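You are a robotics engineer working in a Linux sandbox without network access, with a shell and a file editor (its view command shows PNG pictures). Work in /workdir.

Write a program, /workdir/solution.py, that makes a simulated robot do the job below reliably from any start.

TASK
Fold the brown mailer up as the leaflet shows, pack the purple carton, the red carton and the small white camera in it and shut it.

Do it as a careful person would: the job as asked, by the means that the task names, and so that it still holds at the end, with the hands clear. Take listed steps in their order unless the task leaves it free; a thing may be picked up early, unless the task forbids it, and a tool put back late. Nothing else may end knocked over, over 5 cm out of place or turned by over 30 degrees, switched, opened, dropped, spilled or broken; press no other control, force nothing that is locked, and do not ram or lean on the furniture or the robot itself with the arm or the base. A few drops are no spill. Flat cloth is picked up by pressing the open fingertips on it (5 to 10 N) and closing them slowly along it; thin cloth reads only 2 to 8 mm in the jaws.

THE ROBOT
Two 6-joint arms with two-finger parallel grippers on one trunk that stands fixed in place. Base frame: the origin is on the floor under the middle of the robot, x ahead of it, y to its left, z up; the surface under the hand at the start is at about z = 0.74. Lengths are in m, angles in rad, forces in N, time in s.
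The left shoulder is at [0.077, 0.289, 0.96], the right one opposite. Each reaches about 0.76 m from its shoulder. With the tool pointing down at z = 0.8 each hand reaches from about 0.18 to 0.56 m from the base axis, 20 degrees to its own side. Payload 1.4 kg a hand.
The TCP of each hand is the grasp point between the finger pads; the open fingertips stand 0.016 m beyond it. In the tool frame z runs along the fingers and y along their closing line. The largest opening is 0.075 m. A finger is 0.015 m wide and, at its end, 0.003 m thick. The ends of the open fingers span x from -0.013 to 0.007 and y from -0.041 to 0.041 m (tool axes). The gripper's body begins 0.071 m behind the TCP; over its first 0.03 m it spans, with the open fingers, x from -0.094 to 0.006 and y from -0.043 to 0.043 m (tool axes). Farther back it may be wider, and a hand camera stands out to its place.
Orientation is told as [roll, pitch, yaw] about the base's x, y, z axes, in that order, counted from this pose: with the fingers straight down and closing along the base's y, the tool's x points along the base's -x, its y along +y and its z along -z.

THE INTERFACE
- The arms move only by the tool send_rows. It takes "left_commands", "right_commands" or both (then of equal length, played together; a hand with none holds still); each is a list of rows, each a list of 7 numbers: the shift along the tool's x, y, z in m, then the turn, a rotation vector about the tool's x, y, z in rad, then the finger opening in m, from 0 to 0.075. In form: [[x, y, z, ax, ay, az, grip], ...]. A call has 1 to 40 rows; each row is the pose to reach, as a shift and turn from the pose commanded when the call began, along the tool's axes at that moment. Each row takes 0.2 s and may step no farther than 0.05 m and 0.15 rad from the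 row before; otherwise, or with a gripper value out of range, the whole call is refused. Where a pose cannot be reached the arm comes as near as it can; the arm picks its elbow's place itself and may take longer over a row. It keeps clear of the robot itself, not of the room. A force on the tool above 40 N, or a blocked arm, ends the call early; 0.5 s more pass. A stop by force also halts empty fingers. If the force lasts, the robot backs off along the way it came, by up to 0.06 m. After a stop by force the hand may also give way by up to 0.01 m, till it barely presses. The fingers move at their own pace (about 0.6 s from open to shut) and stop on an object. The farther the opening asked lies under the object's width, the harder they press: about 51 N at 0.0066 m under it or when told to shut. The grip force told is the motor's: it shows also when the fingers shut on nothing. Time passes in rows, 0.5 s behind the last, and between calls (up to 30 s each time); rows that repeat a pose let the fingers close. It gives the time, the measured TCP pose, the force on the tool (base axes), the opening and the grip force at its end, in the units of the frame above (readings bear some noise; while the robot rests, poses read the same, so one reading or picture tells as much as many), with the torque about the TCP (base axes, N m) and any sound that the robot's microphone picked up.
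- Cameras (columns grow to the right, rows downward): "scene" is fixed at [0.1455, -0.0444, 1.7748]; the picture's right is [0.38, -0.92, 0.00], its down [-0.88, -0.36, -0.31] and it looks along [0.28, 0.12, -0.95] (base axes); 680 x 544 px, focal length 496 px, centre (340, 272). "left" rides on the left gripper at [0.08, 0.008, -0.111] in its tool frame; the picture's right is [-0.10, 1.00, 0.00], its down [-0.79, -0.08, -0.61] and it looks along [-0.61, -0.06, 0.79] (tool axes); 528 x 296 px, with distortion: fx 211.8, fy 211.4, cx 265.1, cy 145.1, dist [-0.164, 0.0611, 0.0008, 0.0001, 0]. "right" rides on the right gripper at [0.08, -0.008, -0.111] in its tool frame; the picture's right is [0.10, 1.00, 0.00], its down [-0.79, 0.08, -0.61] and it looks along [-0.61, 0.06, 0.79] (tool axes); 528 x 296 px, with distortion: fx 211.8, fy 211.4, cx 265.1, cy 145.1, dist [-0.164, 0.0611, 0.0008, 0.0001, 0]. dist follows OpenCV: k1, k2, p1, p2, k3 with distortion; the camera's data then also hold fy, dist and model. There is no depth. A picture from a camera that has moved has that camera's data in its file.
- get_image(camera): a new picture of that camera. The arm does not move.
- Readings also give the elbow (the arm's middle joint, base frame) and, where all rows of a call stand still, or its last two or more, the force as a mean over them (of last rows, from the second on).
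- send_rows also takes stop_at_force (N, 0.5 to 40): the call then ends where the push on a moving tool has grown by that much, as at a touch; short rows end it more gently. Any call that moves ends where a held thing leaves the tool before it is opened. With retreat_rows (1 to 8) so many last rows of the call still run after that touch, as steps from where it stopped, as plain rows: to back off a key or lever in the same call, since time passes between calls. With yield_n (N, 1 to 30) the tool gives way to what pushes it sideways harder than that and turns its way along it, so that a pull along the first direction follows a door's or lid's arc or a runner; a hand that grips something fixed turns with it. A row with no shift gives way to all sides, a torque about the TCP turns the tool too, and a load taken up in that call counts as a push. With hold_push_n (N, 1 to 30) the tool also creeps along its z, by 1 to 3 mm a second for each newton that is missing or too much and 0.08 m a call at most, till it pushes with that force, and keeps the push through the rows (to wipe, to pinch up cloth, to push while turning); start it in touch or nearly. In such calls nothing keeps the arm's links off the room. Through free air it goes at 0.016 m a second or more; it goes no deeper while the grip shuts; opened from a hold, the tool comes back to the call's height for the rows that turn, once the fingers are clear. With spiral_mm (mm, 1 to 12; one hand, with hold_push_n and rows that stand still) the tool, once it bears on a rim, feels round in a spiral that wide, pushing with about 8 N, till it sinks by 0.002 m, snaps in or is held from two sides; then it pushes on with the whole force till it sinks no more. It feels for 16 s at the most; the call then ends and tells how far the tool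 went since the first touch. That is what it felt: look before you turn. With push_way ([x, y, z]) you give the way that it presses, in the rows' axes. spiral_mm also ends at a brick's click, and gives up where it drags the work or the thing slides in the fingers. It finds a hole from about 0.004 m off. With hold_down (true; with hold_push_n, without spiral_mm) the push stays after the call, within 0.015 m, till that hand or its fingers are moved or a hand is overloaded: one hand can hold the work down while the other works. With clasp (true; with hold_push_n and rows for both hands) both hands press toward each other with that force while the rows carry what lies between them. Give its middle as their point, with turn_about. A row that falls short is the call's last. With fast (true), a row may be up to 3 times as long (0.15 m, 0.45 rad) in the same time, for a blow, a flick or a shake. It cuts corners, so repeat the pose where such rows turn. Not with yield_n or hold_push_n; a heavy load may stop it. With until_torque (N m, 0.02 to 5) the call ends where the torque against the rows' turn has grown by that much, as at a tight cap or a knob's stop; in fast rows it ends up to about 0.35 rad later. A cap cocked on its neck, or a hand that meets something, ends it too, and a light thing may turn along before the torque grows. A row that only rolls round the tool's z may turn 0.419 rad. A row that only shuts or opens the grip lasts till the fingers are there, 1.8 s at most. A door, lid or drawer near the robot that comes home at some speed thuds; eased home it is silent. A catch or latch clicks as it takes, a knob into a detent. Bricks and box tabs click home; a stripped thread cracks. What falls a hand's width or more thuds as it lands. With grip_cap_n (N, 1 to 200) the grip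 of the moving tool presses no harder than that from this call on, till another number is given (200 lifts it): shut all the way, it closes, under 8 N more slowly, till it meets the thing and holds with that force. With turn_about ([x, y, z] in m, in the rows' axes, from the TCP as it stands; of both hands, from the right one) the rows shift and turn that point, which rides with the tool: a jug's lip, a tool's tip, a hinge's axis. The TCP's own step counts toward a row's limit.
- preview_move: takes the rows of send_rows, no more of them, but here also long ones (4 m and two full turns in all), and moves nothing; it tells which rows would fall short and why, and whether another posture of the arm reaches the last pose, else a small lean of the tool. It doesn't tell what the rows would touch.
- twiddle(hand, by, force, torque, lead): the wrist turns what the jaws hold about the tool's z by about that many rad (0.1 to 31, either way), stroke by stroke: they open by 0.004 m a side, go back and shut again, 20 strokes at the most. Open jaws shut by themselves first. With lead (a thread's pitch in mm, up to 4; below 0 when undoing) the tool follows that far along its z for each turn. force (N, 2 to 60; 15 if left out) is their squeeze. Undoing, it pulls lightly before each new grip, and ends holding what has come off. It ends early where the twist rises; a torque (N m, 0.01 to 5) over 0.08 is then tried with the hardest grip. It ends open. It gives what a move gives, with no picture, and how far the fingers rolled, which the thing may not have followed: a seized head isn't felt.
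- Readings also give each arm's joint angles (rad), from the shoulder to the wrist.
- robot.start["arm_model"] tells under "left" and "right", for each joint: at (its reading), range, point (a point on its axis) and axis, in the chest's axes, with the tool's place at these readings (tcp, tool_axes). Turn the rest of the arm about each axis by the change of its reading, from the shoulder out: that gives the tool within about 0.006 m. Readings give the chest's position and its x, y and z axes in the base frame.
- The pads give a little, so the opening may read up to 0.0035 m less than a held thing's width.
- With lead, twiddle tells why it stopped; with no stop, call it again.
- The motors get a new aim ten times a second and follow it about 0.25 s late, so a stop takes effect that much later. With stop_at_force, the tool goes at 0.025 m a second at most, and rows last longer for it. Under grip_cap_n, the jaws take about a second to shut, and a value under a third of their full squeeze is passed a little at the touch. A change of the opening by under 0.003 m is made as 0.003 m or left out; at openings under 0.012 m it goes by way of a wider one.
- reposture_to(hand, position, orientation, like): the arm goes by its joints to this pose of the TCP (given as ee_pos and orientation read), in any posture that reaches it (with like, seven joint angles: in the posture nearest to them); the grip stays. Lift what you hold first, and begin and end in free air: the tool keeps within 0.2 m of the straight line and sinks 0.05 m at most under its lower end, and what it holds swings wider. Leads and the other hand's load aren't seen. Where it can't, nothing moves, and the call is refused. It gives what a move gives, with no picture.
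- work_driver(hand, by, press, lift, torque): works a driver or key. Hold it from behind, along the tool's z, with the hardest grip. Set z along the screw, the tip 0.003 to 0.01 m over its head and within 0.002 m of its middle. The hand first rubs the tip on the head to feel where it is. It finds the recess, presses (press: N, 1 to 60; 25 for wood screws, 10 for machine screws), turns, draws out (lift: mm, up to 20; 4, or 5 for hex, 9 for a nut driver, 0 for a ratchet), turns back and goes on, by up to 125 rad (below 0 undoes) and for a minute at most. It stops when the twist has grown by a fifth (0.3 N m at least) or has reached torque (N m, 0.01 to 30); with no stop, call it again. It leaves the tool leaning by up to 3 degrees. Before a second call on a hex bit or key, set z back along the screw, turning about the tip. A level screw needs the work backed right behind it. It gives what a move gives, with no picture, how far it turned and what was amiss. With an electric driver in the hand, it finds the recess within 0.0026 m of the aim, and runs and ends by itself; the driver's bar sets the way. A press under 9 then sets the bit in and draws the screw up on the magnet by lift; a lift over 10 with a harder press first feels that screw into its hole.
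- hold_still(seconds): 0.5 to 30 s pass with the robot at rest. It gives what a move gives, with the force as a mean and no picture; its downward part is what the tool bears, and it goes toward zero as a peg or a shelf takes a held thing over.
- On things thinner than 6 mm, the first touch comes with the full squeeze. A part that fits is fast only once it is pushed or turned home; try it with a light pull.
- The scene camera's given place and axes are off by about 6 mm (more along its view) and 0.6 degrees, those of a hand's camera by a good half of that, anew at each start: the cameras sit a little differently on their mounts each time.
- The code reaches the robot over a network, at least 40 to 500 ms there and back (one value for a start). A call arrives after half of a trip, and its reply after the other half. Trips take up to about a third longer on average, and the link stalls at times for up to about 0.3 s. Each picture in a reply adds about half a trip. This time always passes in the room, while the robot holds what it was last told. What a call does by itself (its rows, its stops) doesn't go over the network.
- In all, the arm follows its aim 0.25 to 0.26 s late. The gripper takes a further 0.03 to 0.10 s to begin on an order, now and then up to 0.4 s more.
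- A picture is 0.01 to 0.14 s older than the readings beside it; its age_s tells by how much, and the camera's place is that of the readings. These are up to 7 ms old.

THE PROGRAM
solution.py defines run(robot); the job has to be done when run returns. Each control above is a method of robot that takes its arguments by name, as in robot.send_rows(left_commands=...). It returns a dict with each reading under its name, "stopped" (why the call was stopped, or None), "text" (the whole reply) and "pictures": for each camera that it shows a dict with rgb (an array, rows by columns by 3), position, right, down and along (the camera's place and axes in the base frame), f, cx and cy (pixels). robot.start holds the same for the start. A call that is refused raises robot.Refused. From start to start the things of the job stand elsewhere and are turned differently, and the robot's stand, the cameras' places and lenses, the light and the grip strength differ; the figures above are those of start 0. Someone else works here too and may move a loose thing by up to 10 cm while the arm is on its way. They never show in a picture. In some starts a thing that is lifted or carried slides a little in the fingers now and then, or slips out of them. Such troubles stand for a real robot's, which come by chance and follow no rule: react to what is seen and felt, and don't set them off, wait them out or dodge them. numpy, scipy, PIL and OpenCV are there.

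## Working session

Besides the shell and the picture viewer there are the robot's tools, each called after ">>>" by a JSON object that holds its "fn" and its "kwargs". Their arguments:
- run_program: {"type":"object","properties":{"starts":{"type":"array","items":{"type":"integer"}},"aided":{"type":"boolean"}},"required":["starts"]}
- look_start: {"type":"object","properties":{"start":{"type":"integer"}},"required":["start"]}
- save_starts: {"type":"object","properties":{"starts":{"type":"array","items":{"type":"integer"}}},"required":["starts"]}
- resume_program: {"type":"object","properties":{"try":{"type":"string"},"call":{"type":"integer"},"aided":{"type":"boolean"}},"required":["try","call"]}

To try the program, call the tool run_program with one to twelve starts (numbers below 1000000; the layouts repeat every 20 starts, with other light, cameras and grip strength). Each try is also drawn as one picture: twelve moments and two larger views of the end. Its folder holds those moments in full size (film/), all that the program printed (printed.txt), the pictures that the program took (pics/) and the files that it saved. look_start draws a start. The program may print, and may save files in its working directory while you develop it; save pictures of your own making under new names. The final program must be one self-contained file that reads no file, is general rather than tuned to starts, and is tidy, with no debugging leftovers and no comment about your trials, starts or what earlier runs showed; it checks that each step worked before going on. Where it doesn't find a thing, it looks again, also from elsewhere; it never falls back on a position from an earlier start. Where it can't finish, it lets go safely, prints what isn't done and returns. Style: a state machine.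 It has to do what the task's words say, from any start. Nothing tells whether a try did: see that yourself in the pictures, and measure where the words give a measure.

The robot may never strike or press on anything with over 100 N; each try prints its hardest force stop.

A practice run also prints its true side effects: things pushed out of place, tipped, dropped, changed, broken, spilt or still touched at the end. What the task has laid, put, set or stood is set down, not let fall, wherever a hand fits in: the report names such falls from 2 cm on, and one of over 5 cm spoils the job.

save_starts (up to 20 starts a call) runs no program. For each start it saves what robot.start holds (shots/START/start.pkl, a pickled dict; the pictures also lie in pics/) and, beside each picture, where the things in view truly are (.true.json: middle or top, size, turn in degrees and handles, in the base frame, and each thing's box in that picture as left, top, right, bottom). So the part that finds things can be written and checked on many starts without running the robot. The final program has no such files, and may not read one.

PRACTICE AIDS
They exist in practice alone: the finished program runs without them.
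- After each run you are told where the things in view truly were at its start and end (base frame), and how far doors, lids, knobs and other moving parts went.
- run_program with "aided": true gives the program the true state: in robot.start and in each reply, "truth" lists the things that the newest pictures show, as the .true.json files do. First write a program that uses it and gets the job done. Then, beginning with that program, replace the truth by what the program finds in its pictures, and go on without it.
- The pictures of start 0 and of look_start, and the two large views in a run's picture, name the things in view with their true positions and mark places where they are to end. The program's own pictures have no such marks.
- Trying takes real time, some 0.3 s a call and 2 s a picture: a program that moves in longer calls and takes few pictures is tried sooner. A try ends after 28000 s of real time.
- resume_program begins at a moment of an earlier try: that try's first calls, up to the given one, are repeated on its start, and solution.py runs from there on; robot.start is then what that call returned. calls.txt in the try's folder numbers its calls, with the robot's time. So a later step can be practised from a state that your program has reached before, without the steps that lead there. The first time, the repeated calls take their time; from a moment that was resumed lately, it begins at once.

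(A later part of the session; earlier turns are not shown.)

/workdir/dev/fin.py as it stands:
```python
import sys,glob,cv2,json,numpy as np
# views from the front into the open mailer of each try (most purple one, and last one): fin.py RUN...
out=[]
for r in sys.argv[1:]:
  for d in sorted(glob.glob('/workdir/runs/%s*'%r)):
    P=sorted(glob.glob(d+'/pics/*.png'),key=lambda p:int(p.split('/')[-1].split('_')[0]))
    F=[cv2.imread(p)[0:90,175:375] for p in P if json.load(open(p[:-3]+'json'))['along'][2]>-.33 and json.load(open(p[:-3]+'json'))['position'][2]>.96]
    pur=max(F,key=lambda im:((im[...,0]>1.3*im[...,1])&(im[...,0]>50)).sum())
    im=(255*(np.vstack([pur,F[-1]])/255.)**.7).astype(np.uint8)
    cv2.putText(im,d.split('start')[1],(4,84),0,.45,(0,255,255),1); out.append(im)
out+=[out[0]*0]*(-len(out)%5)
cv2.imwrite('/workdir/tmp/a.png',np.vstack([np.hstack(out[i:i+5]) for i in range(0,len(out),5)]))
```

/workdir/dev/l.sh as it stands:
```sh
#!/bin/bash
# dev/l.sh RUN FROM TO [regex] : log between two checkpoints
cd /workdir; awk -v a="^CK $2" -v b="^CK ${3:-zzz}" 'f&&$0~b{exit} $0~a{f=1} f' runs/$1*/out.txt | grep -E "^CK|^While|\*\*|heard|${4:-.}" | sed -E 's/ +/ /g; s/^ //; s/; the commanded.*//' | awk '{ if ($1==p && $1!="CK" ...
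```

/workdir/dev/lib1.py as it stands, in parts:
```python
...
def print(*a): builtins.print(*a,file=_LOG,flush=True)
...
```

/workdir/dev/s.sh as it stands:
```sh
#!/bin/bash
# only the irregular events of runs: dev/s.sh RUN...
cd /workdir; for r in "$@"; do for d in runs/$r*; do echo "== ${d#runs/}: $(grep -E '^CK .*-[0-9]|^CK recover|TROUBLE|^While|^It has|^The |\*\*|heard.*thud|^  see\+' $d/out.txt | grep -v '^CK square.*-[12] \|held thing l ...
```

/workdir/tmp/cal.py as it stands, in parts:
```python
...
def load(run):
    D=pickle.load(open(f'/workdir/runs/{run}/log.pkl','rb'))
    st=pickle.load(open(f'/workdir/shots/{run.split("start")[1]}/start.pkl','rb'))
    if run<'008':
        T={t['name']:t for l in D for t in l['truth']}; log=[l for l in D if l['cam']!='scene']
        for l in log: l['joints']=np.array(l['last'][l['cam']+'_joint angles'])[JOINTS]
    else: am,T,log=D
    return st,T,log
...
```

>>> {"fn": "run_program", "kwargs": {"starts": [47,48,49,50,51,53,54,56], "aided": true}}

```text
start 47: the program ran to its end; ended at 794 s after 494 calls; force stops 0; side effects: none; picture: runs/106_start47/film.png
truly, at the start (base frame, m): brown mailer middle [0.314, -0.009, 0.741], turned -104.0 degrees; purple carton middle [0.52, -0.245, 0.748], turned -90.0 degrees; brown mailer inside top [0.318, -0.01, 0.743], turned -104.0 degrees; red carton middle [0.638, -0.212, 0.748], turned -94.0 degrees; small white camera middle [0.527, 0.215, 0.754], turned -93.0 degrees; brown mailer right back ear middle [0.376, -0.156, 0.741], turned to 0.0 degrees (shut 90.0, open 0.0); brown mailer right wall top middle [0.271, -0.182, 0.741], turned to 0.0 degrees (shut 90.0, open 0.0); travel bottle middle [0.495, -0.32, 0.782], turned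 -115.0 degrees; brown mailer right inner wall middle [0.261, -0.219, 0.741], turned to 0.0 degrees (shut 90.0, open 0.0); brown mailer right lid wing middle [0.472, -0.171, 0.741], turned to 0.0 degrees (shut 90.0, open 0.0); brown mailer right outer wall middle [0.28, -0.144, 0.741], turned to 0.0 degrees (shut 90.0, open 0.0); folded red t-shirt middle [0.353, -0.408, 0.771], turned -89.0 degrees; travel bottle middle [0.495, -0.378, 0.782], turned -65.0 degrees; travel bottle middle [0.553, -0.32, 0.782], turned -90.0 degrees; brown mailer left front ear middle [0.252, 0.138, 0.741], turned to -0.0 degrees (shut 90.0, open 0.0); folded yellow t-shirt middle [0.351, -0.405, 0.75], turned -91.0 degrees
truly, at the end (base frame, m): brown mailer left wall top middle [0.402, 0.088, 0.812], turned to 92.4 degrees (shut 90.0, open 0.0); brown mailer right wall top middle [0.386, -0.111, 0.813], turned to 88.9 degrees (shut 90.0, open 0.0); brown mailer right front ear middle [0.351, -0.108, 0.776], turned to 89.6 degrees (shut 90.0, open 0.0); brown mailer left outer wall middle [0.402, 0.092, 0.777], turned to 89.6 degrees (shut 90.0, open 0.0); brown mailer left lid wing middle [0.402, 0.081, 0.784], turned to 89.2 degrees (shut 90.0, open 0.0); brown mailer right outer wall middle [0.385, -0.115, 0.777], turned to 89.6 degrees (shut 90.0, open 0.0); brown mailer right lid wing middle [0.387, -0.102, 0.784], turned to 92.5 degrees (shut 90.0, open 0.0); brown mailer left inner wall middle [0.402, 0.085, 0.777], turned to 87.0 degrees (shut 90.0, open 0.0); brown mailer right inner wall middle [0.386, -0.108, 0.778], turned to 90.5 degrees (shut 90.0, open 0.0); brown mailer lid middle [0.394, -0.012, 0.81], turned to 91.2 degrees (shut 90.0, open 0.0); brown mailer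 front wall middle [0.332, -0.006, 0.777], turned to 89.3 degrees (shut 90.0, open 0.0); brown mailer tuck flap middle [0.335, -0.007, 0.776], turned to 88.5 degrees (shut 90.0, open 0.0); brown mailer back wall middle [0.454, -0.016, 0.777], turned to 91.0 degrees (shut 90.0, open 0.0); travel bottle middle [0.495, -0.32, 0.782], turned -115.0 degrees; teal t-shirt middle [0.374, 0.393, 0.775], its own corners (two of the hem, then the upper outer ends) [[0.367, 0.466, 0.746], [0.351, 0.438, 0.745], [0.39, 0.334, 0.748], [0.334, 0.489, 0.745]], the middle of its top edge [0.39, 0.442, 0.788], 20% lying open; folded red t-shirt middle [0.353, -0.408, 0.771], turned -89.0 degrees
truly, parts that move: brown mailer right back ear turns from 90 (shut) to 0 (open) degrees: 0 at the start, 0 to 172 on the way, 89.6 at the end; brown mailer right wall top turns from 90 (shut) to 0 (open) degrees: 0 at the start, -0.4 to 92 on the way, 88.9 at the end; brown mailer right inner wall turns from 90 (shut) to 0 (open) degrees: 0 at the start, 0 to 116.6 on the way, 90.5 at the end; brown mailer right lid wing turns from 90 (shut) to 0 (open) degrees: 0 at the start, -4.3 to 172 on the way, 92.5 at the end; brown mailer right outer wall turns from 90 (shut) to 0 (open) degrees: 0 at the start, -2.7 to 90.5 on the way, 89.6 at the end; brown mailer left front ear turns from 90 (shut) to 0 (open) degrees: -0 at the start, -7.8 to 164.1 on the way, 89.6 at the end; brown mailer left outer wall turns from 90 (shut) to 0 (open) degrees: 0 at the start, 0 to 90.4 on the way, 89.6 at the end; brown mailer left wall top turns from 90 (shut) to 0 (open) degrees: 0 at the start, -1.1 to 97.9 on the way, 92.4 at the end
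END inspect

start 48: the program ran to its end; ended at 989 s after 500 calls; force stops 0; side effects: none; picture: runs/106_start48/film.png
truly, at the start (base frame, m): brown mailer middle [0.334, 0.05, 0.741], turned -90.0 degrees; purple carton middle [0.536, -0.157, 0.748], turned -86.0 degrees; brown mailer inside top [0.338, 0.05, 0.743], turned -90.0 degrees; red carton middle [0.661, -0.133, 0.748], turned -118.0 degrees; small white camera middle [0.477, 0.287, 0.754], turned -95.0 degrees; brown mailer right wall top middle [0.335, -0.128, 0.741], turned to 0.0 degrees (shut 90.0, open 0.0); brown mailer right outer wall middle [0.335, -0.089, 0.741], turned to 0.0 degrees (shut 90.0, open 0.0); brown mailer right inner wall middle [0.335, -0.166, 0.741], turned to 0.0 degrees (shut 90.0, open 0.0); brown mailer right front ear middle [0.239, -0.078, 0.741], turned to -0.0 degrees (shut 90.0, open 0.0); brown mailer left outer wall middle [0.333, 0.189, 0.741], turned to 0.0 degrees (shut 90.0, open 0.0); brown mailer left front ear middle [0.237, 0.177, 0.741], turned to -0.0 degrees (shut 90.0, open 0.0); brown mailer left wall top middle [0.333, 0.228, 0.741], turned to 0.0 degrees (shut 90.0, open 0.0); brown mailer right back ear middle [0.43, -0.077, 0.741], turned to 0.0 degrees (shut 90.0, open 0.0); brown mailer left inner wall middle [0.332, 0.266, 0.741], turned to 0.0 degrees (shut 90.0, open 0.0); brown mailer front wall middle [0.237, 0.049, 0.741], turned to 0.0 degrees (shut 90.0, open 0.0); brown mailer left back ear middle [0.429, 0.178, 0.741], turned to 0.0 degrees (shut 90.0, open 0.0)
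truly, at the end (base frame, m): brown mailer right wall top middle [0.392, -0.115, 0.813], turned to 90.1 degrees (shut 90.0, open 0.0); brown mailer left wall top middle [0.404, 0.086, 0.813], turned to 90.1 degrees (shut 90.0, open 0.0); brown mailer right front ear middle [0.358, -0.112, 0.776], turned to 89.5 degrees (shut 90.0, open 0.0); brown mailer right outer wall middle [0.392, -0.118, 0.777], turned to 89.6 degrees (shut 90.0, open 0.0); brown mailer right lid wing middle [0.394, -0.105, 0.784], turned to 92.4 degrees (shut 90.0, open 0.0); brown mailer right inner wall middle [0.392, -0.111, 0.778], turned to 89.3 degrees (shut 90.0, open 0.0); brown mailer left outer wall middle [0.404, 0.089, 0.777], turned to 89.6 degrees (shut 90.0, open 0.0); brown mailer left lid wing middle [0.405, 0.076, 0.784], turned to 92.4 degrees (shut 90.0, open 0.0); brown mailer left inner wall middle [0.404, 0.082, 0.778], turned to 89.3 degrees (shut 90.0, open 0.0); brown mailer lid middle [0.398, -0.015, 0.81], turned to 91.2 degrees (shut 90.0, open 0.0); brown mailer front wall middle [0.336, -0.011, 0.777], turned to 89.3 degrees (shut 90.0, open 0.0); brown mailer tuck flap middle [0.339, -0.011, 0.776], turned to 88.5 degrees (shut 90.0, open 0.0); folded red t-shirt middle [0.353, -0.308, 0.771], turned -89.0 degrees; travel bottle middle [0.495, -0.22, 0.782], turned -115.0 degrees; folded yellow t-shirt middle [0.351, -0.305, 0.75], turned -91.0 degrees; brown mailer back wall middle [0.459, -0.018, 0.777], turned to 91.1 degrees (shut 90.0, open 0.0)
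truly, parts that move: brown mailer right wall top turns from 90 (shut) to 0 (open) degrees: 0 at the start, -2.9 to 98.1 on the way, 90.1 at the end; brown mailer right outer wall turns from 90 (shut) to 0 (open) degrees: 0 at the start, 0 to 90.4 on the way, 89.6 at the end; brown mailer right inner wall turns from 90 (shut) to 0 (open) degrees: 0 at the start, 0 to 97.9 on the way, 89.3 at the end; brown mailer right front ear turns from 90 (shut) to 0 (open) degrees: -0 at the start, -12.6 to 165.3 on the way, 89.5 at the end; brown mailer left outer wall turns from 90 (shut) to 0 (open) degrees: 0 at the start, -1.3 to 90.5 on the way, 89.6 at the end; brown mailer left front ear turns from 90 (shut) to 0 (open) degrees: -0 at the start, -12.6 to 164.2 on the way, 89.6 at the end; brown mailer left wall top turns from 90 (shut) to 0 (open) degrees: 0 at the start, -0.5 to 93 on the way, 90.1 at the end; brown mailer right back ear turns from 90 (shut) to 0 (open) degrees: 0 at the start, 0 to 172 on the way, 89.6 at the end
END inspect

start 49: the program ran to its end; ended at 831 s after 541 calls; force stops 0; side effects: none; picture: runs/106_start49/film.png
truly, at the start (base frame, m): brown mailer middle [0.437, -0.04, 0.741], turned -84.0 degrees; purple carton middle [0.578, -0.237, 0.748], turned -86.0 degrees; brown mailer inside top [0.441, -0.039, 0.743], turned -84.0 degrees; red carton middle [0.672, -0.231, 0.748], turned -88.0 degrees; small white camera middle [0.602, 0.203, 0.754], turned -58.0 degrees; brown mailer right front ear middle [0.356, -0.177, 0.741], turned to -0.0 degrees (shut 90.0, open 0.0); brown mailer right outer wall middle [0.452, -0.178, 0.741], turned to 0.0 degrees (shut 90.0, open 0.0); brown mailer right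 wall top middle [0.456, -0.216, 0.741], turned to 0.0 degrees (shut 90.0, open 0.0); brown mailer right inner wall middle [0.46, -0.254, 0.741], turned to 0.0 degrees (shut 90.0, open 0.0); brown mailer front wall middle [0.341, -0.05, 0.741], turned to 0.0 degrees (shut 90.0, open 0.0); brown mailer left front ear middle [0.329, 0.077, 0.741], turned to -0.0 degrees (shut 90.0, open 0.0); folded red t-shirt middle [0.403, -0.408, 0.771], turned -89.0 degrees; folded yellow t-shirt middle [0.401, -0.405, 0.75], turned -91.0 degrees; travel bottle middle [0.545, -0.32, 0.782], turned -115.0 degrees; brown mailer right back ear middle [0.546, -0.156, 0.741], turned to 0.0 degrees (shut 90.0, open 0.0); brown mailer left outer wall middle [0.423, 0.099, 0.741], turned to 0.0 degrees (shut 90.0, open 0.0)
truly, at the end (base frame, m): brown mailer right wall top middle [0.4, -0.107, 0.813], turned to 88.8 degrees (shut 90.0, open 0.0); brown mailer left wall top middle [0.408, 0.093, 0.813], turned to 88.0 degrees (shut 90.0, open 0.0); brown mailer right front ear middle [0.365, -0.106, 0.776], turned to 89.5 degrees (shut 90.0, open 0.0); brown mailer right outer wall middle [0.399, -0.11, 0.777], turned to 89.6 degrees (shut 90.0, open 0.0); brown mailer right lid wing middle [0.401, -0.098, 0.784], turned to 91.5 degrees (shut 90.0, open 0.0); brown mailer left outer wall middle [0.408, 0.096, 0.777], turned to 89.6 degrees (shut 90.0, open 0.0); brown mailer left lid wing middle [0.409, 0.084, 0.784], turned to 91.0 degrees (shut 90.0, open 0.0); brown mailer right inner wall middle [0.4, -0.103, 0.778], turned to 90.6 degrees (shut 90.0, open 0.0); brown mailer left inner wall middle [0.408, 0.089, 0.778], turned to 91.4 degrees (shut 90.0, open 0.0); brown mailer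 lid middle [0.404, -0.007, 0.81], turned to 91.2 degrees (shut 90.0, open 0.0); brown mailer front wall middle [0.342, -0.004, 0.777], turned to 89.3 degrees (shut 90.0, open 0.0); brown mailer tuck flap middle [0.345, -0.004, 0.776], turned to 88.5 degrees (shut 90.0, open 0.0); brown mailer back wall middle [0.465, -0.01, 0.777], turned to 91.1 degrees (shut 90.0, open 0.0); travel bottle middle [0.545, -0.32, 0.782], turned -115.0 degrees; teal t-shirt middle [0.424, 0.393, 0.775], its own corners (two of the hem, then the upper outer ends) [[0.417, 0.466, 0.746], [0.401, 0.438, 0.745], [0.44, 0.334, 0.748], [0.384, 0.489, 0.745]], the middle of its top edge [0.44, 0.442, 0.788], 20% lying open; folded red t-shirt middle [0.403, -0.408, 0.771], turned -89.0 degrees
truly, parts that move: brown mailer right front ear turns from 90 (shut) to 0 (open) degrees: -0 at the start, -7.7 to 164 on the way, 89.5 at the end; brown mailer right outer wall turns from 90 (shut) to 0 (open) degrees: 0 at the start, 0 to 90.5 on the way, 89.6 at the end; brown mailer right wall top turns from 90 (shut) to 0 (open) degrees: 0 at the start, -0.6 to 91 on the way, 88.8 at the end; brown mailer right inner wall turns from 90 (shut) to 0 (open) degrees: 0 at the start, 0 to 124.9 on the way, 90.6 at the end; brown mailer front wall turns from 90 (shut) to 0 (open) degrees: 0 at the start, 0 to 138.7 on the way, 89.3 at the end; brown mailer left front ear turns from 90 (shut) to 0 (open) degrees: -0 at the start, -7.7 to 165.2 on the way, 89.5 at the end; brown mailer right back ear turns from 90 (shut) to 0 (open) degrees: 0 at the start, 0 to 172 on the way, 89.6 at the end; brown mailer left outer wall turns from 90 (shut) to 0 (open) degrees: 0 at the start, 0 to 90.4 on the way, 89.6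 at the end
END inspect

start 50: the program ran to its end; ended at 794 s after 482 calls; force stops 0; side effects: none; picture: runs/106_start50/film.png
truly, at the start (base frame, m): brown mailer middle [0.421, 0.022, 0.741], turned -91.0 degrees; purple carton middle [0.52, -0.195, 0.748], turned -90.0 degrees; brown mailer inside top [0.425, 0.021, 0.743], turned -91.0 degrees; red carton middle [0.671, -0.187, 0.748], turned -92.0 degrees; small white camera middle [0.561, 0.281, 0.754], turned -73.0 degrees; brown mailer left front ear middle [0.327, 0.15, 0.741], turned to -0.0 degrees (shut 90.0, open 0.0); brown mailer front wall middle [0.324, 0.023, 0.741], turned to 0.0 degrees (shut 90.0, open 0.0); brown mailer left outer wall middle [0.422, 0.16, 0.741], turned to 0.0 degrees (shut 90.0, open 0.0); folded red t-shirt middle [0.353, -0.358, 0.771], turned -89.0 degrees; brown mailer left wall top middle [0.423, 0.199, 0.741], turned to 0.0 degrees (shut 90.0, open 0.0); folded yellow t-shirt middle [0.351, -0.355, 0.75], turned -91.0 degrees; brown mailer left inner wall middle [0.423, 0.238, 0.741], turned to 0.0 degrees (shut 90.0, open 0.0); travel bottle middle [0.495, -0.386, 0.782], turned -90.0 degrees; brown mailer left back ear middle [0.518, 0.148, 0.741], turned to 0.0 degrees (shut 90.0, open 0.0); brown mailer right front ear middle [0.323, -0.105, 0.741], turned to -0.0 degrees (shut 90.0, open 0.0); brown mailer back wall middle [0.518, 0.02, 0.741], turned to -0.0 degrees (shut 90.0, open 0.0)
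truly, at the end (base frame, m): brown mailer right wall top middle [0.398, -0.107, 0.813], turned to 88.1 degrees (shut 90.0, open 0.0); brown mailer left wall top middle [0.408, 0.093, 0.813], turned to 87.0 degrees (shut 90.0, open 0.0); brown mailer right front ear middle [0.364, -0.106, 0.776], turned to 89.6 degrees (shut 90.0, open 0.0); brown mailer right lid wing middle [0.4, -0.1, 0.784], turned to 89.4 degrees (shut 90.0, open 0.0); brown mailer right outer wall middle [0.398, -0.111, 0.777], turned to 89.6 degrees (shut 90.0, open 0.0); brown mailer right inner wall middle [0.398, -0.104, 0.778], turned to 91.3 degrees (shut 90.0, open 0.0); brown mailer left outer wall middle [0.408, 0.096, 0.777], turned to 89.6 degrees (shut 90.0, open 0.0); brown mailer left lid wing middle [0.408, 0.085, 0.784], turned to 89.6 degrees (shut 90.0, open 0.0); brown mailer left inner wall middle [0.408, 0.089, 0.778], turned to 92.5 degrees (shut 90.0, open 0.0); brown mailer lid middle [0.403, -0.007, 0.81], turned to 91.2 degrees (shut 90.0, open 0.0); brown mailer front wall middle [0.341, -0.004, 0.777], turned to 89.3 degrees (shut 90.0, open 0.0); brown mailer tuck flap middle [0.344, -0.005, 0.776], turned to 88.5 degrees (shut 90.0, open 0.0); travel bottle middle [0.495, -0.27, 0.782], turned -115.0 degrees; brown mailer back wall middle [0.464, -0.01, 0.777], turned to 91.0 degrees (shut 90.0, open 0.0); folded red t-shirt middle [0.353, -0.358, 0.771], turned -89.0 degrees; folded yellow t-shirt middle [0.351, -0.355, 0.75], turned -91.0 degrees
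truly, parts that move: brown mailer left front ear turns from 90 (shut) to 0 (open) degrees: -0 at the start, -12.9 to 163.4 on the way, 89.6 at the end; brown mailer front wall turns from 90 (shut) to 0 (open) degrees: 0 at the start, 0 to 141.2 on the way, 89.3 at the end; brown mailer left outer wall turns from 90 (shut) to 0 (open) degrees: 0 at the start, -1.2 to 90.5 on the way, 89.6 at the end; brown mailer left wall top turns from 90 (shut) to 0 (open) degrees: 0 at the start, -0.8 to 88.9 on the way, 87 at the end; brown mailer left inner wall turns from 90 (shut) to 0 (open) degrees: 0 at the start, 0 to 115.4 on the way, 92.5 at the end; brown mailer left back ear turns from 90 (shut) to 0 (open) degrees: 0 at the start, 0 to 172 on the way, 89.6 at the end; brown mailer right front ear turns from 90 (shut) to 0 (open) degrees: -0 at the start, -12.9 to 164.3 on the way, 89.6 at the end; brown mailer back wall turns from 90 (shut) to 0 (open) degrees: -0 at the start, -0 to 92.2 on the way, 91 at the end
END inspect

start 51: the program ran to its end; ended at 875 s after 501 calls; force stops 0; side effects: none; picture: runs/106_start51/film.png
truly, at the start (base frame, m): brown mailer middle [0.369, 0.002, 0.741], turned -92.0 degrees; purple carton middle [0.495, -0.225, 0.748], turned -86.0 degrees; brown mailer inside top [0.373, 0.002, 0.743], turned -92.0 degrees; red carton middle [0.634, -0.232, 0.748], turned -119.0 degrees; small white camera middle [0.483, 0.225, 0.754], turned -85.0 degrees; brown mailer right inner wall middle [0.362, -0.214, 0.741], turned to 0.0 degrees (shut 90.0, open 0.0); brown mailer left front ear middle [0.277, 0.133, 0.741], turned to -0.0 degrees (shut 90.0, open 0.0); brown mailer right wall top middle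 [0.363, -0.176, 0.741], turned to 0.0 degrees (shut 90.0, open 0.0); brown mailer left outer wall middle [0.373, 0.141, 0.741], turned to 0.0 degrees (shut 90.0, open 0.0); brown mailer left wall top middle [0.375, 0.18, 0.741], turned to 0.0 degrees (shut 90.0, open 0.0); brown mailer right outer wall middle [0.364, -0.137, 0.741], turned to 0.0 degrees (shut 90.0, open 0.0); brown mailer left inner wall middle [0.376, 0.218, 0.741], turned to 0.0 degrees (shut 90.0, open 0.0); brown mailer right front ear middle [0.269, -0.122, 0.741], turned to -0.0 degrees (shut 90.0, open 0.0); brown mailer front wall middle [0.272, 0.005, 0.741], turned to 0.0 degrees (shut 90.0, open 0.0); brown mailer right back ear middle [0.46, -0.129, 0.741], turned to 0.0 degrees (shut 90.0, open 0.0); travel bottle middle [0.495, -0.32, 0.782], turned -115.0 degrees
truly, at the end (base frame, m): brown mailer right wall top middle [0.407, -0.111, 0.813], turned to 88.9 degrees (shut 90.0, open 0.0); brown mailer left wall top middle [0.422, 0.089, 0.813], turned to 88.5 degrees (shut 90.0, open 0.0); brown mailer right outer wall middle [0.407, -0.115, 0.777], turned to 89.6 degrees (shut 90.0, open 0.0); brown mailer right lid wing middle [0.409, -0.102, 0.784], turned to 92.8 degrees (shut 90.0, open 0.0); brown mailer right inner wall middle [0.407, -0.107, 0.778], turned to 90.5 degrees (shut 90.0, open 0.0); brown mailer left outer wall middle [0.422, 0.092, 0.777], turned to 89.6 degrees (shut 90.0, open 0.0); brown mailer left lid wing middle [0.422, 0.08, 0.784], turned to 90.2 degrees (shut 90.0, open 0.0); brown mailer left inner wall middle [0.421, 0.085, 0.778], turned to 91.0 degrees (shut 90.0, open 0.0); brown mailer lid middle [0.415, -0.011, 0.81], turned to 91.2 degrees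 (shut 90.0, open 0.0); brown mailer front wall middle [0.353, -0.007, 0.777], turned to 89.4 degrees (shut 90.0, open 0.0); brown mailer tuck flap middle [0.356, -0.007, 0.776], turned to 88.4 degrees (shut 90.0, open 0.0); brown mailer back wall middle [0.475, -0.016, 0.777], turned to 91.0 degrees (shut 90.0, open 0.0); travel bottle middle [0.495, -0.32, 0.782], turned -115.0 degrees; travel bottle middle [0.553, -0.32, 0.782], turned -90.0 degrees; teal t-shirt middle [0.374, 0.393, 0.775], its own corners (two of the hem, then the upper outer ends) [[0.367, 0.466, 0.746], [0.351, 0.438, 0.745], [0.39, 0.334, 0.748], [0.334, 0.489, 0.745]], the middle of its top edge [0.39, 0.442, 0.788], 20% lying open; folded red t-shirt middle [0.353, -0.408, 0.771], turned -89.0 degrees
truly, parts that move: brown mailer right inner wall turns from 90 (shut) to 0 (open) degrees: 0 at the start, 0 to 111.4 on the way, 90.5 at the end; brown mailer left front ear turns from 90 (shut) to 0 (open) degrees: -0 at the start, -8 to 164.1 on the way, 89.5 at the end; brown mailer right wall top turns from 90 (shut) to 0 (open) degrees: 0 at the start, -0.3 to 90.9 on the way, 88.9 at the end; brown mailer left outer wall turns from 90 (shut) to 0 (open) degrees: 0 at the start, -0.7 to 90.4 on the way, 89.6 at the end; brown mailer left wall top turns from 90 (shut) to 0 (open) degrees: 0 at the start, -0.4 to 98 on the way, 88.5 at the end; brown mailer right outer wall turns from 90 (shut) to 0 (open) degrees: 0 at the start, -3.8 to 90.5 on the way, 89.6 at the end; brown mailer left inner wall turns from 90 (shut) to 0 (open) degrees: 0 at the start, 0 to 99.1 on the way, 91 at the end; brown mailer right front ear turns from 90 (shut) to 0 (open) degrees: -0 at the start, -8 to 164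 on the way, 89.5 at the end
END inspect

start 53: the program ran to its end; ended at 821 s after 505 calls; force stops 0; side effects: none; picture: runs/106_start53/film.png
truly, at the start (base frame, m): brown mailer middle [0.321, 0.004, 0.741], turned -93.0 degrees; purple carton middle [0.47, -0.195, 0.748], turned -90.0 degrees; brown mailer inside top [0.325, 0.004, 0.743], turned -93.0 degrees; red carton middle [0.61, -0.164, 0.748], turned -67.0 degrees; small white camera middle [0.448, 0.221, 0.754], turned -95.0 degrees; brown mailer right wall top middle [0.31, -0.174, 0.741], turned to 0.0 degrees (shut 90.0, open 0.0); brown mailer right inner wall middle [0.308, -0.212, 0.741], turned to 0.0 degrees (shut 90.0, open 0.0); brown mailer right outer wall middle [0.312, -0.135, 0.741], turned to 0.0 degrees (shut 90.0, open 0.0); travel bottle middle [0.445, -0.27, 0.782], turned -115.0 degrees; brown mailer right back ear middle [0.409, -0.129, 0.741], turned to 0.0 degrees (shut 90.0, open 0.0); brown mailer left outer wall middle [0.329, 0.143, 0.741], turned to 0.0 degrees (shut 90.0, open 0.0); travel bottle middle [0.445, -0.328, 0.782], turned -65.0 degrees; brown mailer left wall top middle [0.331, 0.181, 0.741], turned to 0.0 degrees (shut 90.0, open 0.0); travel bottle middle [0.503, -0.27, 0.782], turned -90.0 degrees; brown mailer left front ear middle [0.233, 0.137, 0.741], turned to -0.0 degrees (shut 90.0, open 0.0); brown mailer right front ear middle [0.218, -0.118, 0.741], turned to -0.0 degrees (shut 90.0, open 0.0)
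truly, at the end (base frame, m): brown mailer right wall top middle [0.395, -0.104, 0.813], turned to 89.7 degrees (shut 90.0, open 0.0); brown mailer left wall top middle [0.409, 0.096, 0.812], turned to 90.4 degrees (shut 90.0, open 0.0); brown mailer right front ear middle [0.361, -0.101, 0.776], turned to 89.6 degrees (shut 90.0, open 0.0); brown mailer right outer wall middle [0.395, -0.107, 0.777], turned to 89.6 degrees (shut 90.0, open 0.0); brown mailer right lid wing middle [0.397, -0.095, 0.784], turned to 92.1 degrees (shut 90.0, open 0.0); brown mailer right inner wall middle [0.395, -0.1, 0.778], turned to 89.8 degrees (shut 90.0, open 0.0); brown mailer left outer wall middle [0.409, 0.099, 0.777], turned to 89.6 degrees (shut 90.0, open 0.0); brown mailer left lid wing middle [0.41, 0.087, 0.784], turned to 90.5 degrees (shut 90.0, open 0.0); brown mailer left inner wall middle [0.409, 0.092, 0.777], turned to 89.0 degrees (shut 90.0, open 0.0); brown mailer lid middle [0.402, -0.004, 0.81], turned to 91.1 degrees (shut 90.0, open 0.0); travel bottle middle [0.445, -0.27, 0.782], turned -115.0 degrees; brown mailer front wall middle [0.34, 0.0, 0.777], turned to 89.3 degrees (shut 90.0, open 0.0); brown mailer tuck flap middle [0.343, 0.0, 0.776], turned to 88.5 degrees (shut 90.0, open 0.0); brown mailer back wall middle [0.463, -0.008, 0.777], turned to 91.1 degrees (shut 90.0, open 0.0); travel bottle middle [0.503, -0.27, 0.782], turned -90.0 degrees; travel bottle middle [0.445, -0.328, 0.782], turned -65.0 degrees
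truly, parts that move: brown mailer right wall top turns from 90 (shut) to 0 (open) degrees: 0 at the start, -0.6 to 98 on the way, 89.7 at the end; brown mailer right inner wall turns from 90 (shut) to 0 (open) degrees: 0 at the start, 0 to 108.5 on the way, 89.8 at the end; brown mailer right outer wall turns from 90 (shut) to 0 (open) degrees: 0 at the start, 0 to 90.4 on the way, 89.6 at the end; brown mailer right back ear turns from 90 (shut) to 0 (open) degrees: 0 at the start, 0 to 172 on the way, 89.6 at the end; brown mailer left outer wall turns from 90 (shut) to 0 (open) degrees: 0 at the start, -0.3 to 90.6 on the way, 89.6 at the end; brown mailer left wall top turns from 90 (shut) to 0 (open) degrees: 0 at the start, -0.7 to 92.6 on the way, 90.4 at the end; brown mailer left front ear turns from 90 (shut) to 0 (open) degrees: -0 at the start, -9.9 to 165 on the way, 89.6 at the end; brown mailer right front ear turns from 90 (shut) to 0 (open) degrees: -0 at the start, -9.9 to 164.6 on the way, 89.6 at the end
END inspect

start 54: the program ran to its end; ended at 836 s after 518 calls; force stops 0; side effects: none; picture: runs/106_start54/film.png
truly, at the start (base frame, m): brown mailer middle [0.259, 0.011, 0.741], turned -88.0 degrees; purple carton middle [0.479, -0.221, 0.748], turned -106.0 degrees; brown mailer inside top [0.263, 0.011, 0.743], turned -88.0 degrees; red carton middle [0.624, -0.238, 0.748], turned -109.0 degrees; small white camera middle [0.429, 0.212, 0.754], turned -75.0 degrees; brown mailer left back ear middle [0.35, 0.142, 0.741], turned to 0.0 degrees (shut 90.0, open 0.0); brown mailer right back ear middle [0.359, -0.113, 0.741], turned to 0.0 degrees (shut 90.0, open 0.0); brown mailer left outer wall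 middle [0.254, 0.15, 0.741], turned to 0.0 degrees (shut 90.0, open 0.0); brown mailer right wall top middle [0.265, -0.167, 0.741], turned to 0.0 degrees (shut 90.0, open 0.0); brown mailer right inner wall middle [0.266, -0.205, 0.741], turned to 0.0 degrees (shut 90.0, open 0.0); brown mailer back wall middle [0.356, 0.014, 0.741], turned to -0.0 degrees (shut 90.0, open 0.0); brown mailer right outer wall middle [0.263, -0.128, 0.741], turned to 0.0 degrees (shut 90.0, open 0.0); brown mailer left wall top middle [0.252, 0.188, 0.741], turned to 0.0 degrees (shut 90.0, open 0.0); travel bottle middle [0.445, -0.32, 0.782], turned -115.0 degrees; brown mailer right lid wing middle [0.455, -0.101, 0.741], turned to 0.0 degrees (shut 90.0, open 0.0); brown mailer left inner wall middle [0.251, 0.227, 0.741], turned to 0.0 degrees (shut 90.0, open 0.0)
truly, at the end (base frame, m): brown mailer right wall top middle [0.381, -0.105, 0.812], turned to 91.4 degrees (shut 90.0, open 0.0); brown mailer left wall top middle [0.393, 0.095, 0.812], turned to 92.9 degrees (shut 90.0, open 0.0); brown mailer right front ear middle [0.346, -0.103, 0.776], turned to 89.6 degrees (shut 90.0, open 0.0); brown mailer right lid wing middle [0.382, -0.097, 0.784], turned to 89.2 degrees (shut 90.0, open 0.0); brown mailer right outer wall middle [0.38, -0.108, 0.777], turned to 89.6 degrees (shut 90.0, open 0.0); brown mailer left outer wall middle [0.393, 0.099, 0.777], turned to 89.6 degrees (shut 90.0, open 0.0); brown mailer left lid wing middle [0.393, 0.087, 0.784], turned to 89.5 degrees (shut 90.0, open 0.0); brown mailer right inner wall middle [0.381, -0.101, 0.777], turned to 88.0 degrees (shut 90.0, open 0.0); brown mailer left inner wall middle [0.393, 0.091, 0.777], turned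 to 86.5 degrees (shut 90.0, open 0.0); brown mailer lid middle [0.387, -0.005, 0.81], turned to 91.1 degrees (shut 90.0, open 0.0); brown mailer front wall middle [0.325, -0.001, 0.777], turned to 89.3 degrees (shut 90.0, open 0.0); brown mailer tuck flap middle [0.328, -0.001, 0.776], turned to 88.5 degrees (shut 90.0, open 0.0); brown mailer back wall middle [0.447, -0.008, 0.777], turned to 91.1 degrees (shut 90.0, open 0.0); travel bottle middle [0.445, -0.32, 0.782], turned -115.0 degrees; teal t-shirt middle [0.324, 0.393, 0.775], its own corners (two of the hem, then the upper outer ends) [[0.317, 0.466, 0.746], [0.301, 0.438, 0.745], [0.34, 0.334, 0.748], [0.284, 0.489, 0.745]], the middle of its top edge [0.34, 0.442, 0.788], 20% lying open; travel bottle middle [0.503, -0.32, 0.782], turned -90.0 degrees
truly, parts that move: brown mailer left back ear turns from 90 (shut) to 0 (open) degrees: 0 at the start, 0 to 172 on the way, 89.6 at the end; brown mailer right back ear turns from 90 (shut) to 0 (open) degrees: 0 at the start, 0 to 172 on the way, 89.6 at the end; brown mailer left outer wall turns from 90 (shut) to 0 (open) degrees: 0 at the start, 0 to 90.4 on the way, 89.6 at the end; brown mailer right wall top turns from 90 (shut) to 0 (open) degrees: 0 at the start, -1.8 to 93.4 on the way, 91.4 at the end; brown mailer right inner wall turns from 90 (shut) to 0 (open) degrees: 0 at the start, 0 to 114.5 on the way, 88 at the end; brown mailer back wall turns from 90 (shut) to 0 (open) degrees: -0 at the start, -0 to 92.2 on the way, 91.1 at the end; brown mailer right outer wall turns from 90 (shut) to 0 (open) degrees: 0 at the start, -4.6 to 90.6 on the way, 89.6 at the end; brown mailer left wall top turns from 90 (shut) to 0 (open) degrees: 0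 at the start, -0.5 to 98.2 on the way, 92.9 at the end
END inspect

start 56: the program ran to its end; ended at 773 s after 486 calls; force stops 0; side effects: none; picture: runs/106_start56/film.png
truly, at the start (base frame, m): brown mailer middle [0.357, 0.079, 0.741], turned -91.0 degrees; purple carton middle [0.481, -0.14, 0.748], turned -76.0 degrees; brown mailer inside top [0.361, 0.079, 0.743], turned -91.0 degrees; red carton middle [0.599, -0.141, 0.748], turned -76.0 degrees; small white camera middle [0.5, 0.324, 0.754], turned -99.0 degrees; brown mailer left outer wall middle [0.36, 0.218, 0.741], turned to 0.0 degrees (shut 90.0, open 0.0); brown mailer left wall top middle [0.361, 0.257, 0.741], turned to 0.0 degrees (shut 90.0, open 0.0); brown mailer left front ear middle [0.264, 0.209, 0.741], turned to -0.0 degrees (shut 90.0, open 0.0); brown mailer left back ear middle [0.456, 0.204, 0.741], turned to 0.0 degrees (shut 90.0, open 0.0); brown mailer left inner wall middle [0.362, 0.295, 0.741], turned to 0.0 degrees (shut 90.0, open 0.0); brown mailer front wall middle [0.26, 0.082, 0.741], turned to 0.0 degrees (shut 90.0, open 0.0); travel bottle middle [0.445, -0.336, 0.782], turned -90.0 degrees; brown mailer back wall middle [0.454, 0.077, 0.741], turned to -0.0 degrees (shut 90.0, open 0.0); folded red t-shirt middle [0.303, -0.308, 0.771], turned -89.0 degrees; travel bottle middle [0.503, -0.336, 0.782], turned -65.0 degrees; folded yellow t-shirt middle [0.301, -0.305, 0.75], turned -91.0 degrees
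truly, at the end (base frame, m): brown mailer right wall top middle [0.395, -0.101, 0.813], turned to 89.4 degrees (shut 90.0, open 0.0); brown mailer left wall top middle [0.406, 0.099, 0.813], turned to 90.2 degrees (shut 90.0, open 0.0); brown mailer right outer wall middle [0.395, -0.104, 0.777], turned to 89.6 degrees (shut 90.0, open 0.0); brown mailer right lid wing middle [0.397, -0.092, 0.784], turned to 90.9 degrees (shut 90.0, open 0.0); brown mailer right inner wall middle [0.396, -0.097, 0.778], turned to 90.1 degrees (shut 90.0, open 0.0); brown mailer left outer wall middle [0.406, 0.103, 0.777], turned to 89.6 degrees (shut 90.0, open 0.0); brown mailer left lid wing middle [0.406, 0.09, 0.784], turned to 91.8 degrees (shut 90.0, open 0.0); brown mailer left inner wall middle [0.405, 0.096, 0.778], turned to 89.2 degrees (shut 90.0, open 0.0); travel bottle middle [0.445, -0.22, 0.782], turned -115.0 degrees; brown mailer lid middle [0.401, -0.001, 0.81], turned to 91.2 degrees (shut 90.0, open 0.0); travel bottle middle [0.445, -0.278, 0.782], turned -65.0 degrees; brown mailer front wall middle [0.339, 0.002, 0.777], turned to 89.4 degrees (shut 90.0, open 0.0); brown mailer tuck flap middle [0.342, 0.002, 0.776], turned to 88.4 degrees (shut 90.0, open 0.0); travel bottle middle [0.503, -0.22, 0.782], turned -90.0 degrees; folded red t-shirt middle [0.303, -0.308, 0.771], turned -89.0 degrees; folded yellow t-shirt middle [0.301, -0.305, 0.75], turned -91.0 degrees
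truly, parts that move: brown mailer left outer wall turns from 90 (shut) to 0 (open) degrees: 0 at the start, -0.2 to 90.5 on the way, 89.6 at the end; brown mailer left wall top turns from 90 (shut) to 0 (open) degrees: 0 at the start, -0.8 to 93 on the way, 90.2 at the end; brown mailer left front ear turns from 90 (shut) to 0 (open) degrees: -0 at the start, -10.9 to 164.5 on the way, 89.6 at the end; brown mailer left back ear turns from 90 (shut) to 0 (open) degrees: 0 at the start, 0 to 172 on the way, 89.6 at the end; brown mailer left inner wall turns from 90 (shut) to 0 (open) degrees: 0 at the start, 0 to 111.6 on the way, 89.2 at the end; brown mailer front wall turns from 90 (shut) to 0 (open) degrees: 0 at the start, 0 to 140.2 on the way, 89.4 at the end; brown mailer back wall turns from 90 (shut) to 0 (open) degrees: -0 at the start, -0 to 92.2 on the way, 91 at the end; brown mailer right inner wall turns from 90 (shut) to 0 (open) degrees: 0 at the start, 0 to 102.5 on the way, 90.1 at the end
END inspect
```

```bash
cd /workdir && cp -r src tmp/src_106 && dev/s.sh 106 | sed -E 's/ears_in_[lr]-1@[0-9]+\|//; s/make_room_r-1@[0-9]+\|//' && python3 dev/fin.py 106
```

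```text
== 106_start47: ears_in_r-1@308|pick_r3-1@376|inspect_l-1@488|DONE t=782
== 106_start48: ears_in_l-1@299|pick_r2-1@401|DONE t=970
== 106_start49: pick_r3-1@381|pick_r2-1@416|pick_l1-1@465|pick_l1-2@473|pick_l1-3@489|DONE t=815
== 106_start50: pick_l1-1@430|DONE t=779
== 106_start51: pick_r3-1@382|pick_r2-1@417|DONE t=831
== 106_start53: make_room_l-1@109|ears_in_l-1@334|DONE t=805
== 106_start54: square_l-3@34|ears_in_r-1@319|pick_r3-1@383|pick_r2-1@419|inspect_l-1@512|DONE t=823
== 106_start56: pick_r2-1@390|DONE t=758
```

View /workdir/tmp/a.png

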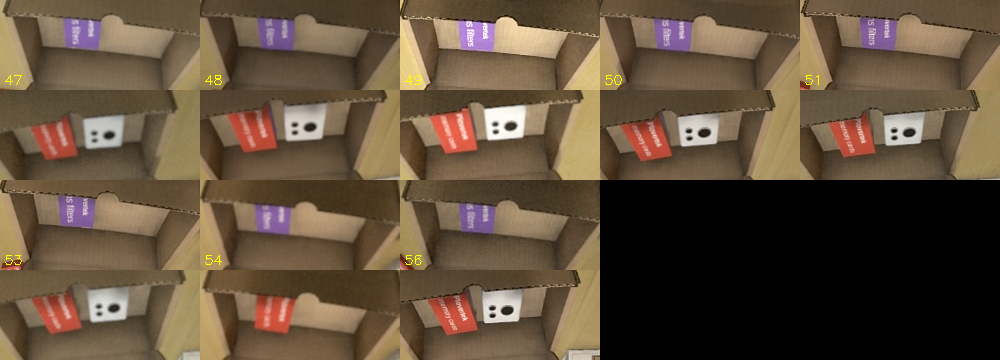

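```bash
cd /workdir && python3 - <<'EOF'
import pickle,glob,numpy as np
for d in sorted(glob.glob('runs/106*'))+sorted(glob.glob('runs/103*')):
    st=pickle.load(open(glob.glob(d+'/ck_centre_?.pkl')[0],'rb')); T=st['cell']['tr']; m=T['brown mailer']
    print(d[-2:], [(k[:3],(np.round((np.array(T[k]['centre'])-m['centre'])*1000)).astype(int).tolist()) for k in ('purple carton','red carton','small white camera')])
EOF
sed -i "s/\['along'\]\[2\]>-.33/['along'][2]>-.40/" dev/fin.py; python3 dev/fin.py 106_start54; dev/l.sh 106_start54 inspect_l zzz see 600; dev/l.sh 106_start47 inspect_l zzz see 600
```

```text
47 [('pur', [2, -32, 10]), ('red', [4, -32, 26]), ('sma', [6, 34, 16])]
48 [('pur', [4, -33, 10]), ('red', [2, -34, 26]), ('sma', [5, 32, 16])]
49 [('pur', [4, -33, 10]), ('red', [8, -33, 26]), ('sma', [4, 33, 16])]
50 [('pur', [5, -35, 10]), ('red', [8, -35, 26]), ('sma', [4, 33, 16])]
51 [('pur', [5, -35, 10]), ('red', [4, -33, 26]), ('sma', [5, 35, 16])]
53 [('pur', [3, -35, 10]), ('red', [4, -34, 26]), ('sma', [6, 34, 16])]
54 [('pur', [4, -38, 10]), ('red', [3, -37, 26]), ('sma', [3, 34, 16])]
56 [('pur', [5, -35, 10]), ('red', [7, -35, 26]), ('sma', [6, 30, 16])]
32 [('pur', [6, -35, 10]), ('red', [4, -32, 26]), ('sma', [1, 32, 16])]
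37 [('pur', [2, -36, 10]), ('red', [1, -35, 26]), ('sma', [3, 31, 16])]
38 [('pur', [5, -35, 10]), ('red', [2, -34, 26]), ('sma', [2, 32, 16])]
39 [('pur', [5, -37, 10]), ('red', [4, -36, 26]), ('sma', [3, 32, 16])]
40 [('pur', [3, -34, 10]), ('red', [5, -33, 26]), ('sma', [3, 32, 16])]
41 [('pur', [7, -34, 10]), ('red', [6, -31, 26]), ('sma', [5, 31, 16])]
CK inspect_l 499 t=792|see lid:86/91 m15 [-3 1 -1] # 
inspect_l-1 512 t=823|see lid:86/91 m3 [-3 1 0] # 
CK inspect_l 475 t=754|see lid:86/91 m18 [-4 1 0] # 
inspect_l-1 488 t=782|see lid:86/91 m1 [-4 0 0] # 
```

View /workdir/tmp/a.png

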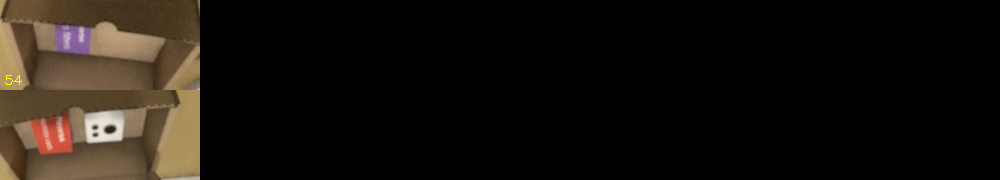

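```bash
cd /workdir && cat src/*.py > solution.py && python3 -m py_compile solution.py && cp solution.py tmp/solution_107.py && grep -c -i -E "truth|pickle|open\(|import os" solution.py; md5sum solution.py
```

```text
0
a3c1e2af6779daea214a44b47d2edc1d  solution.py
```

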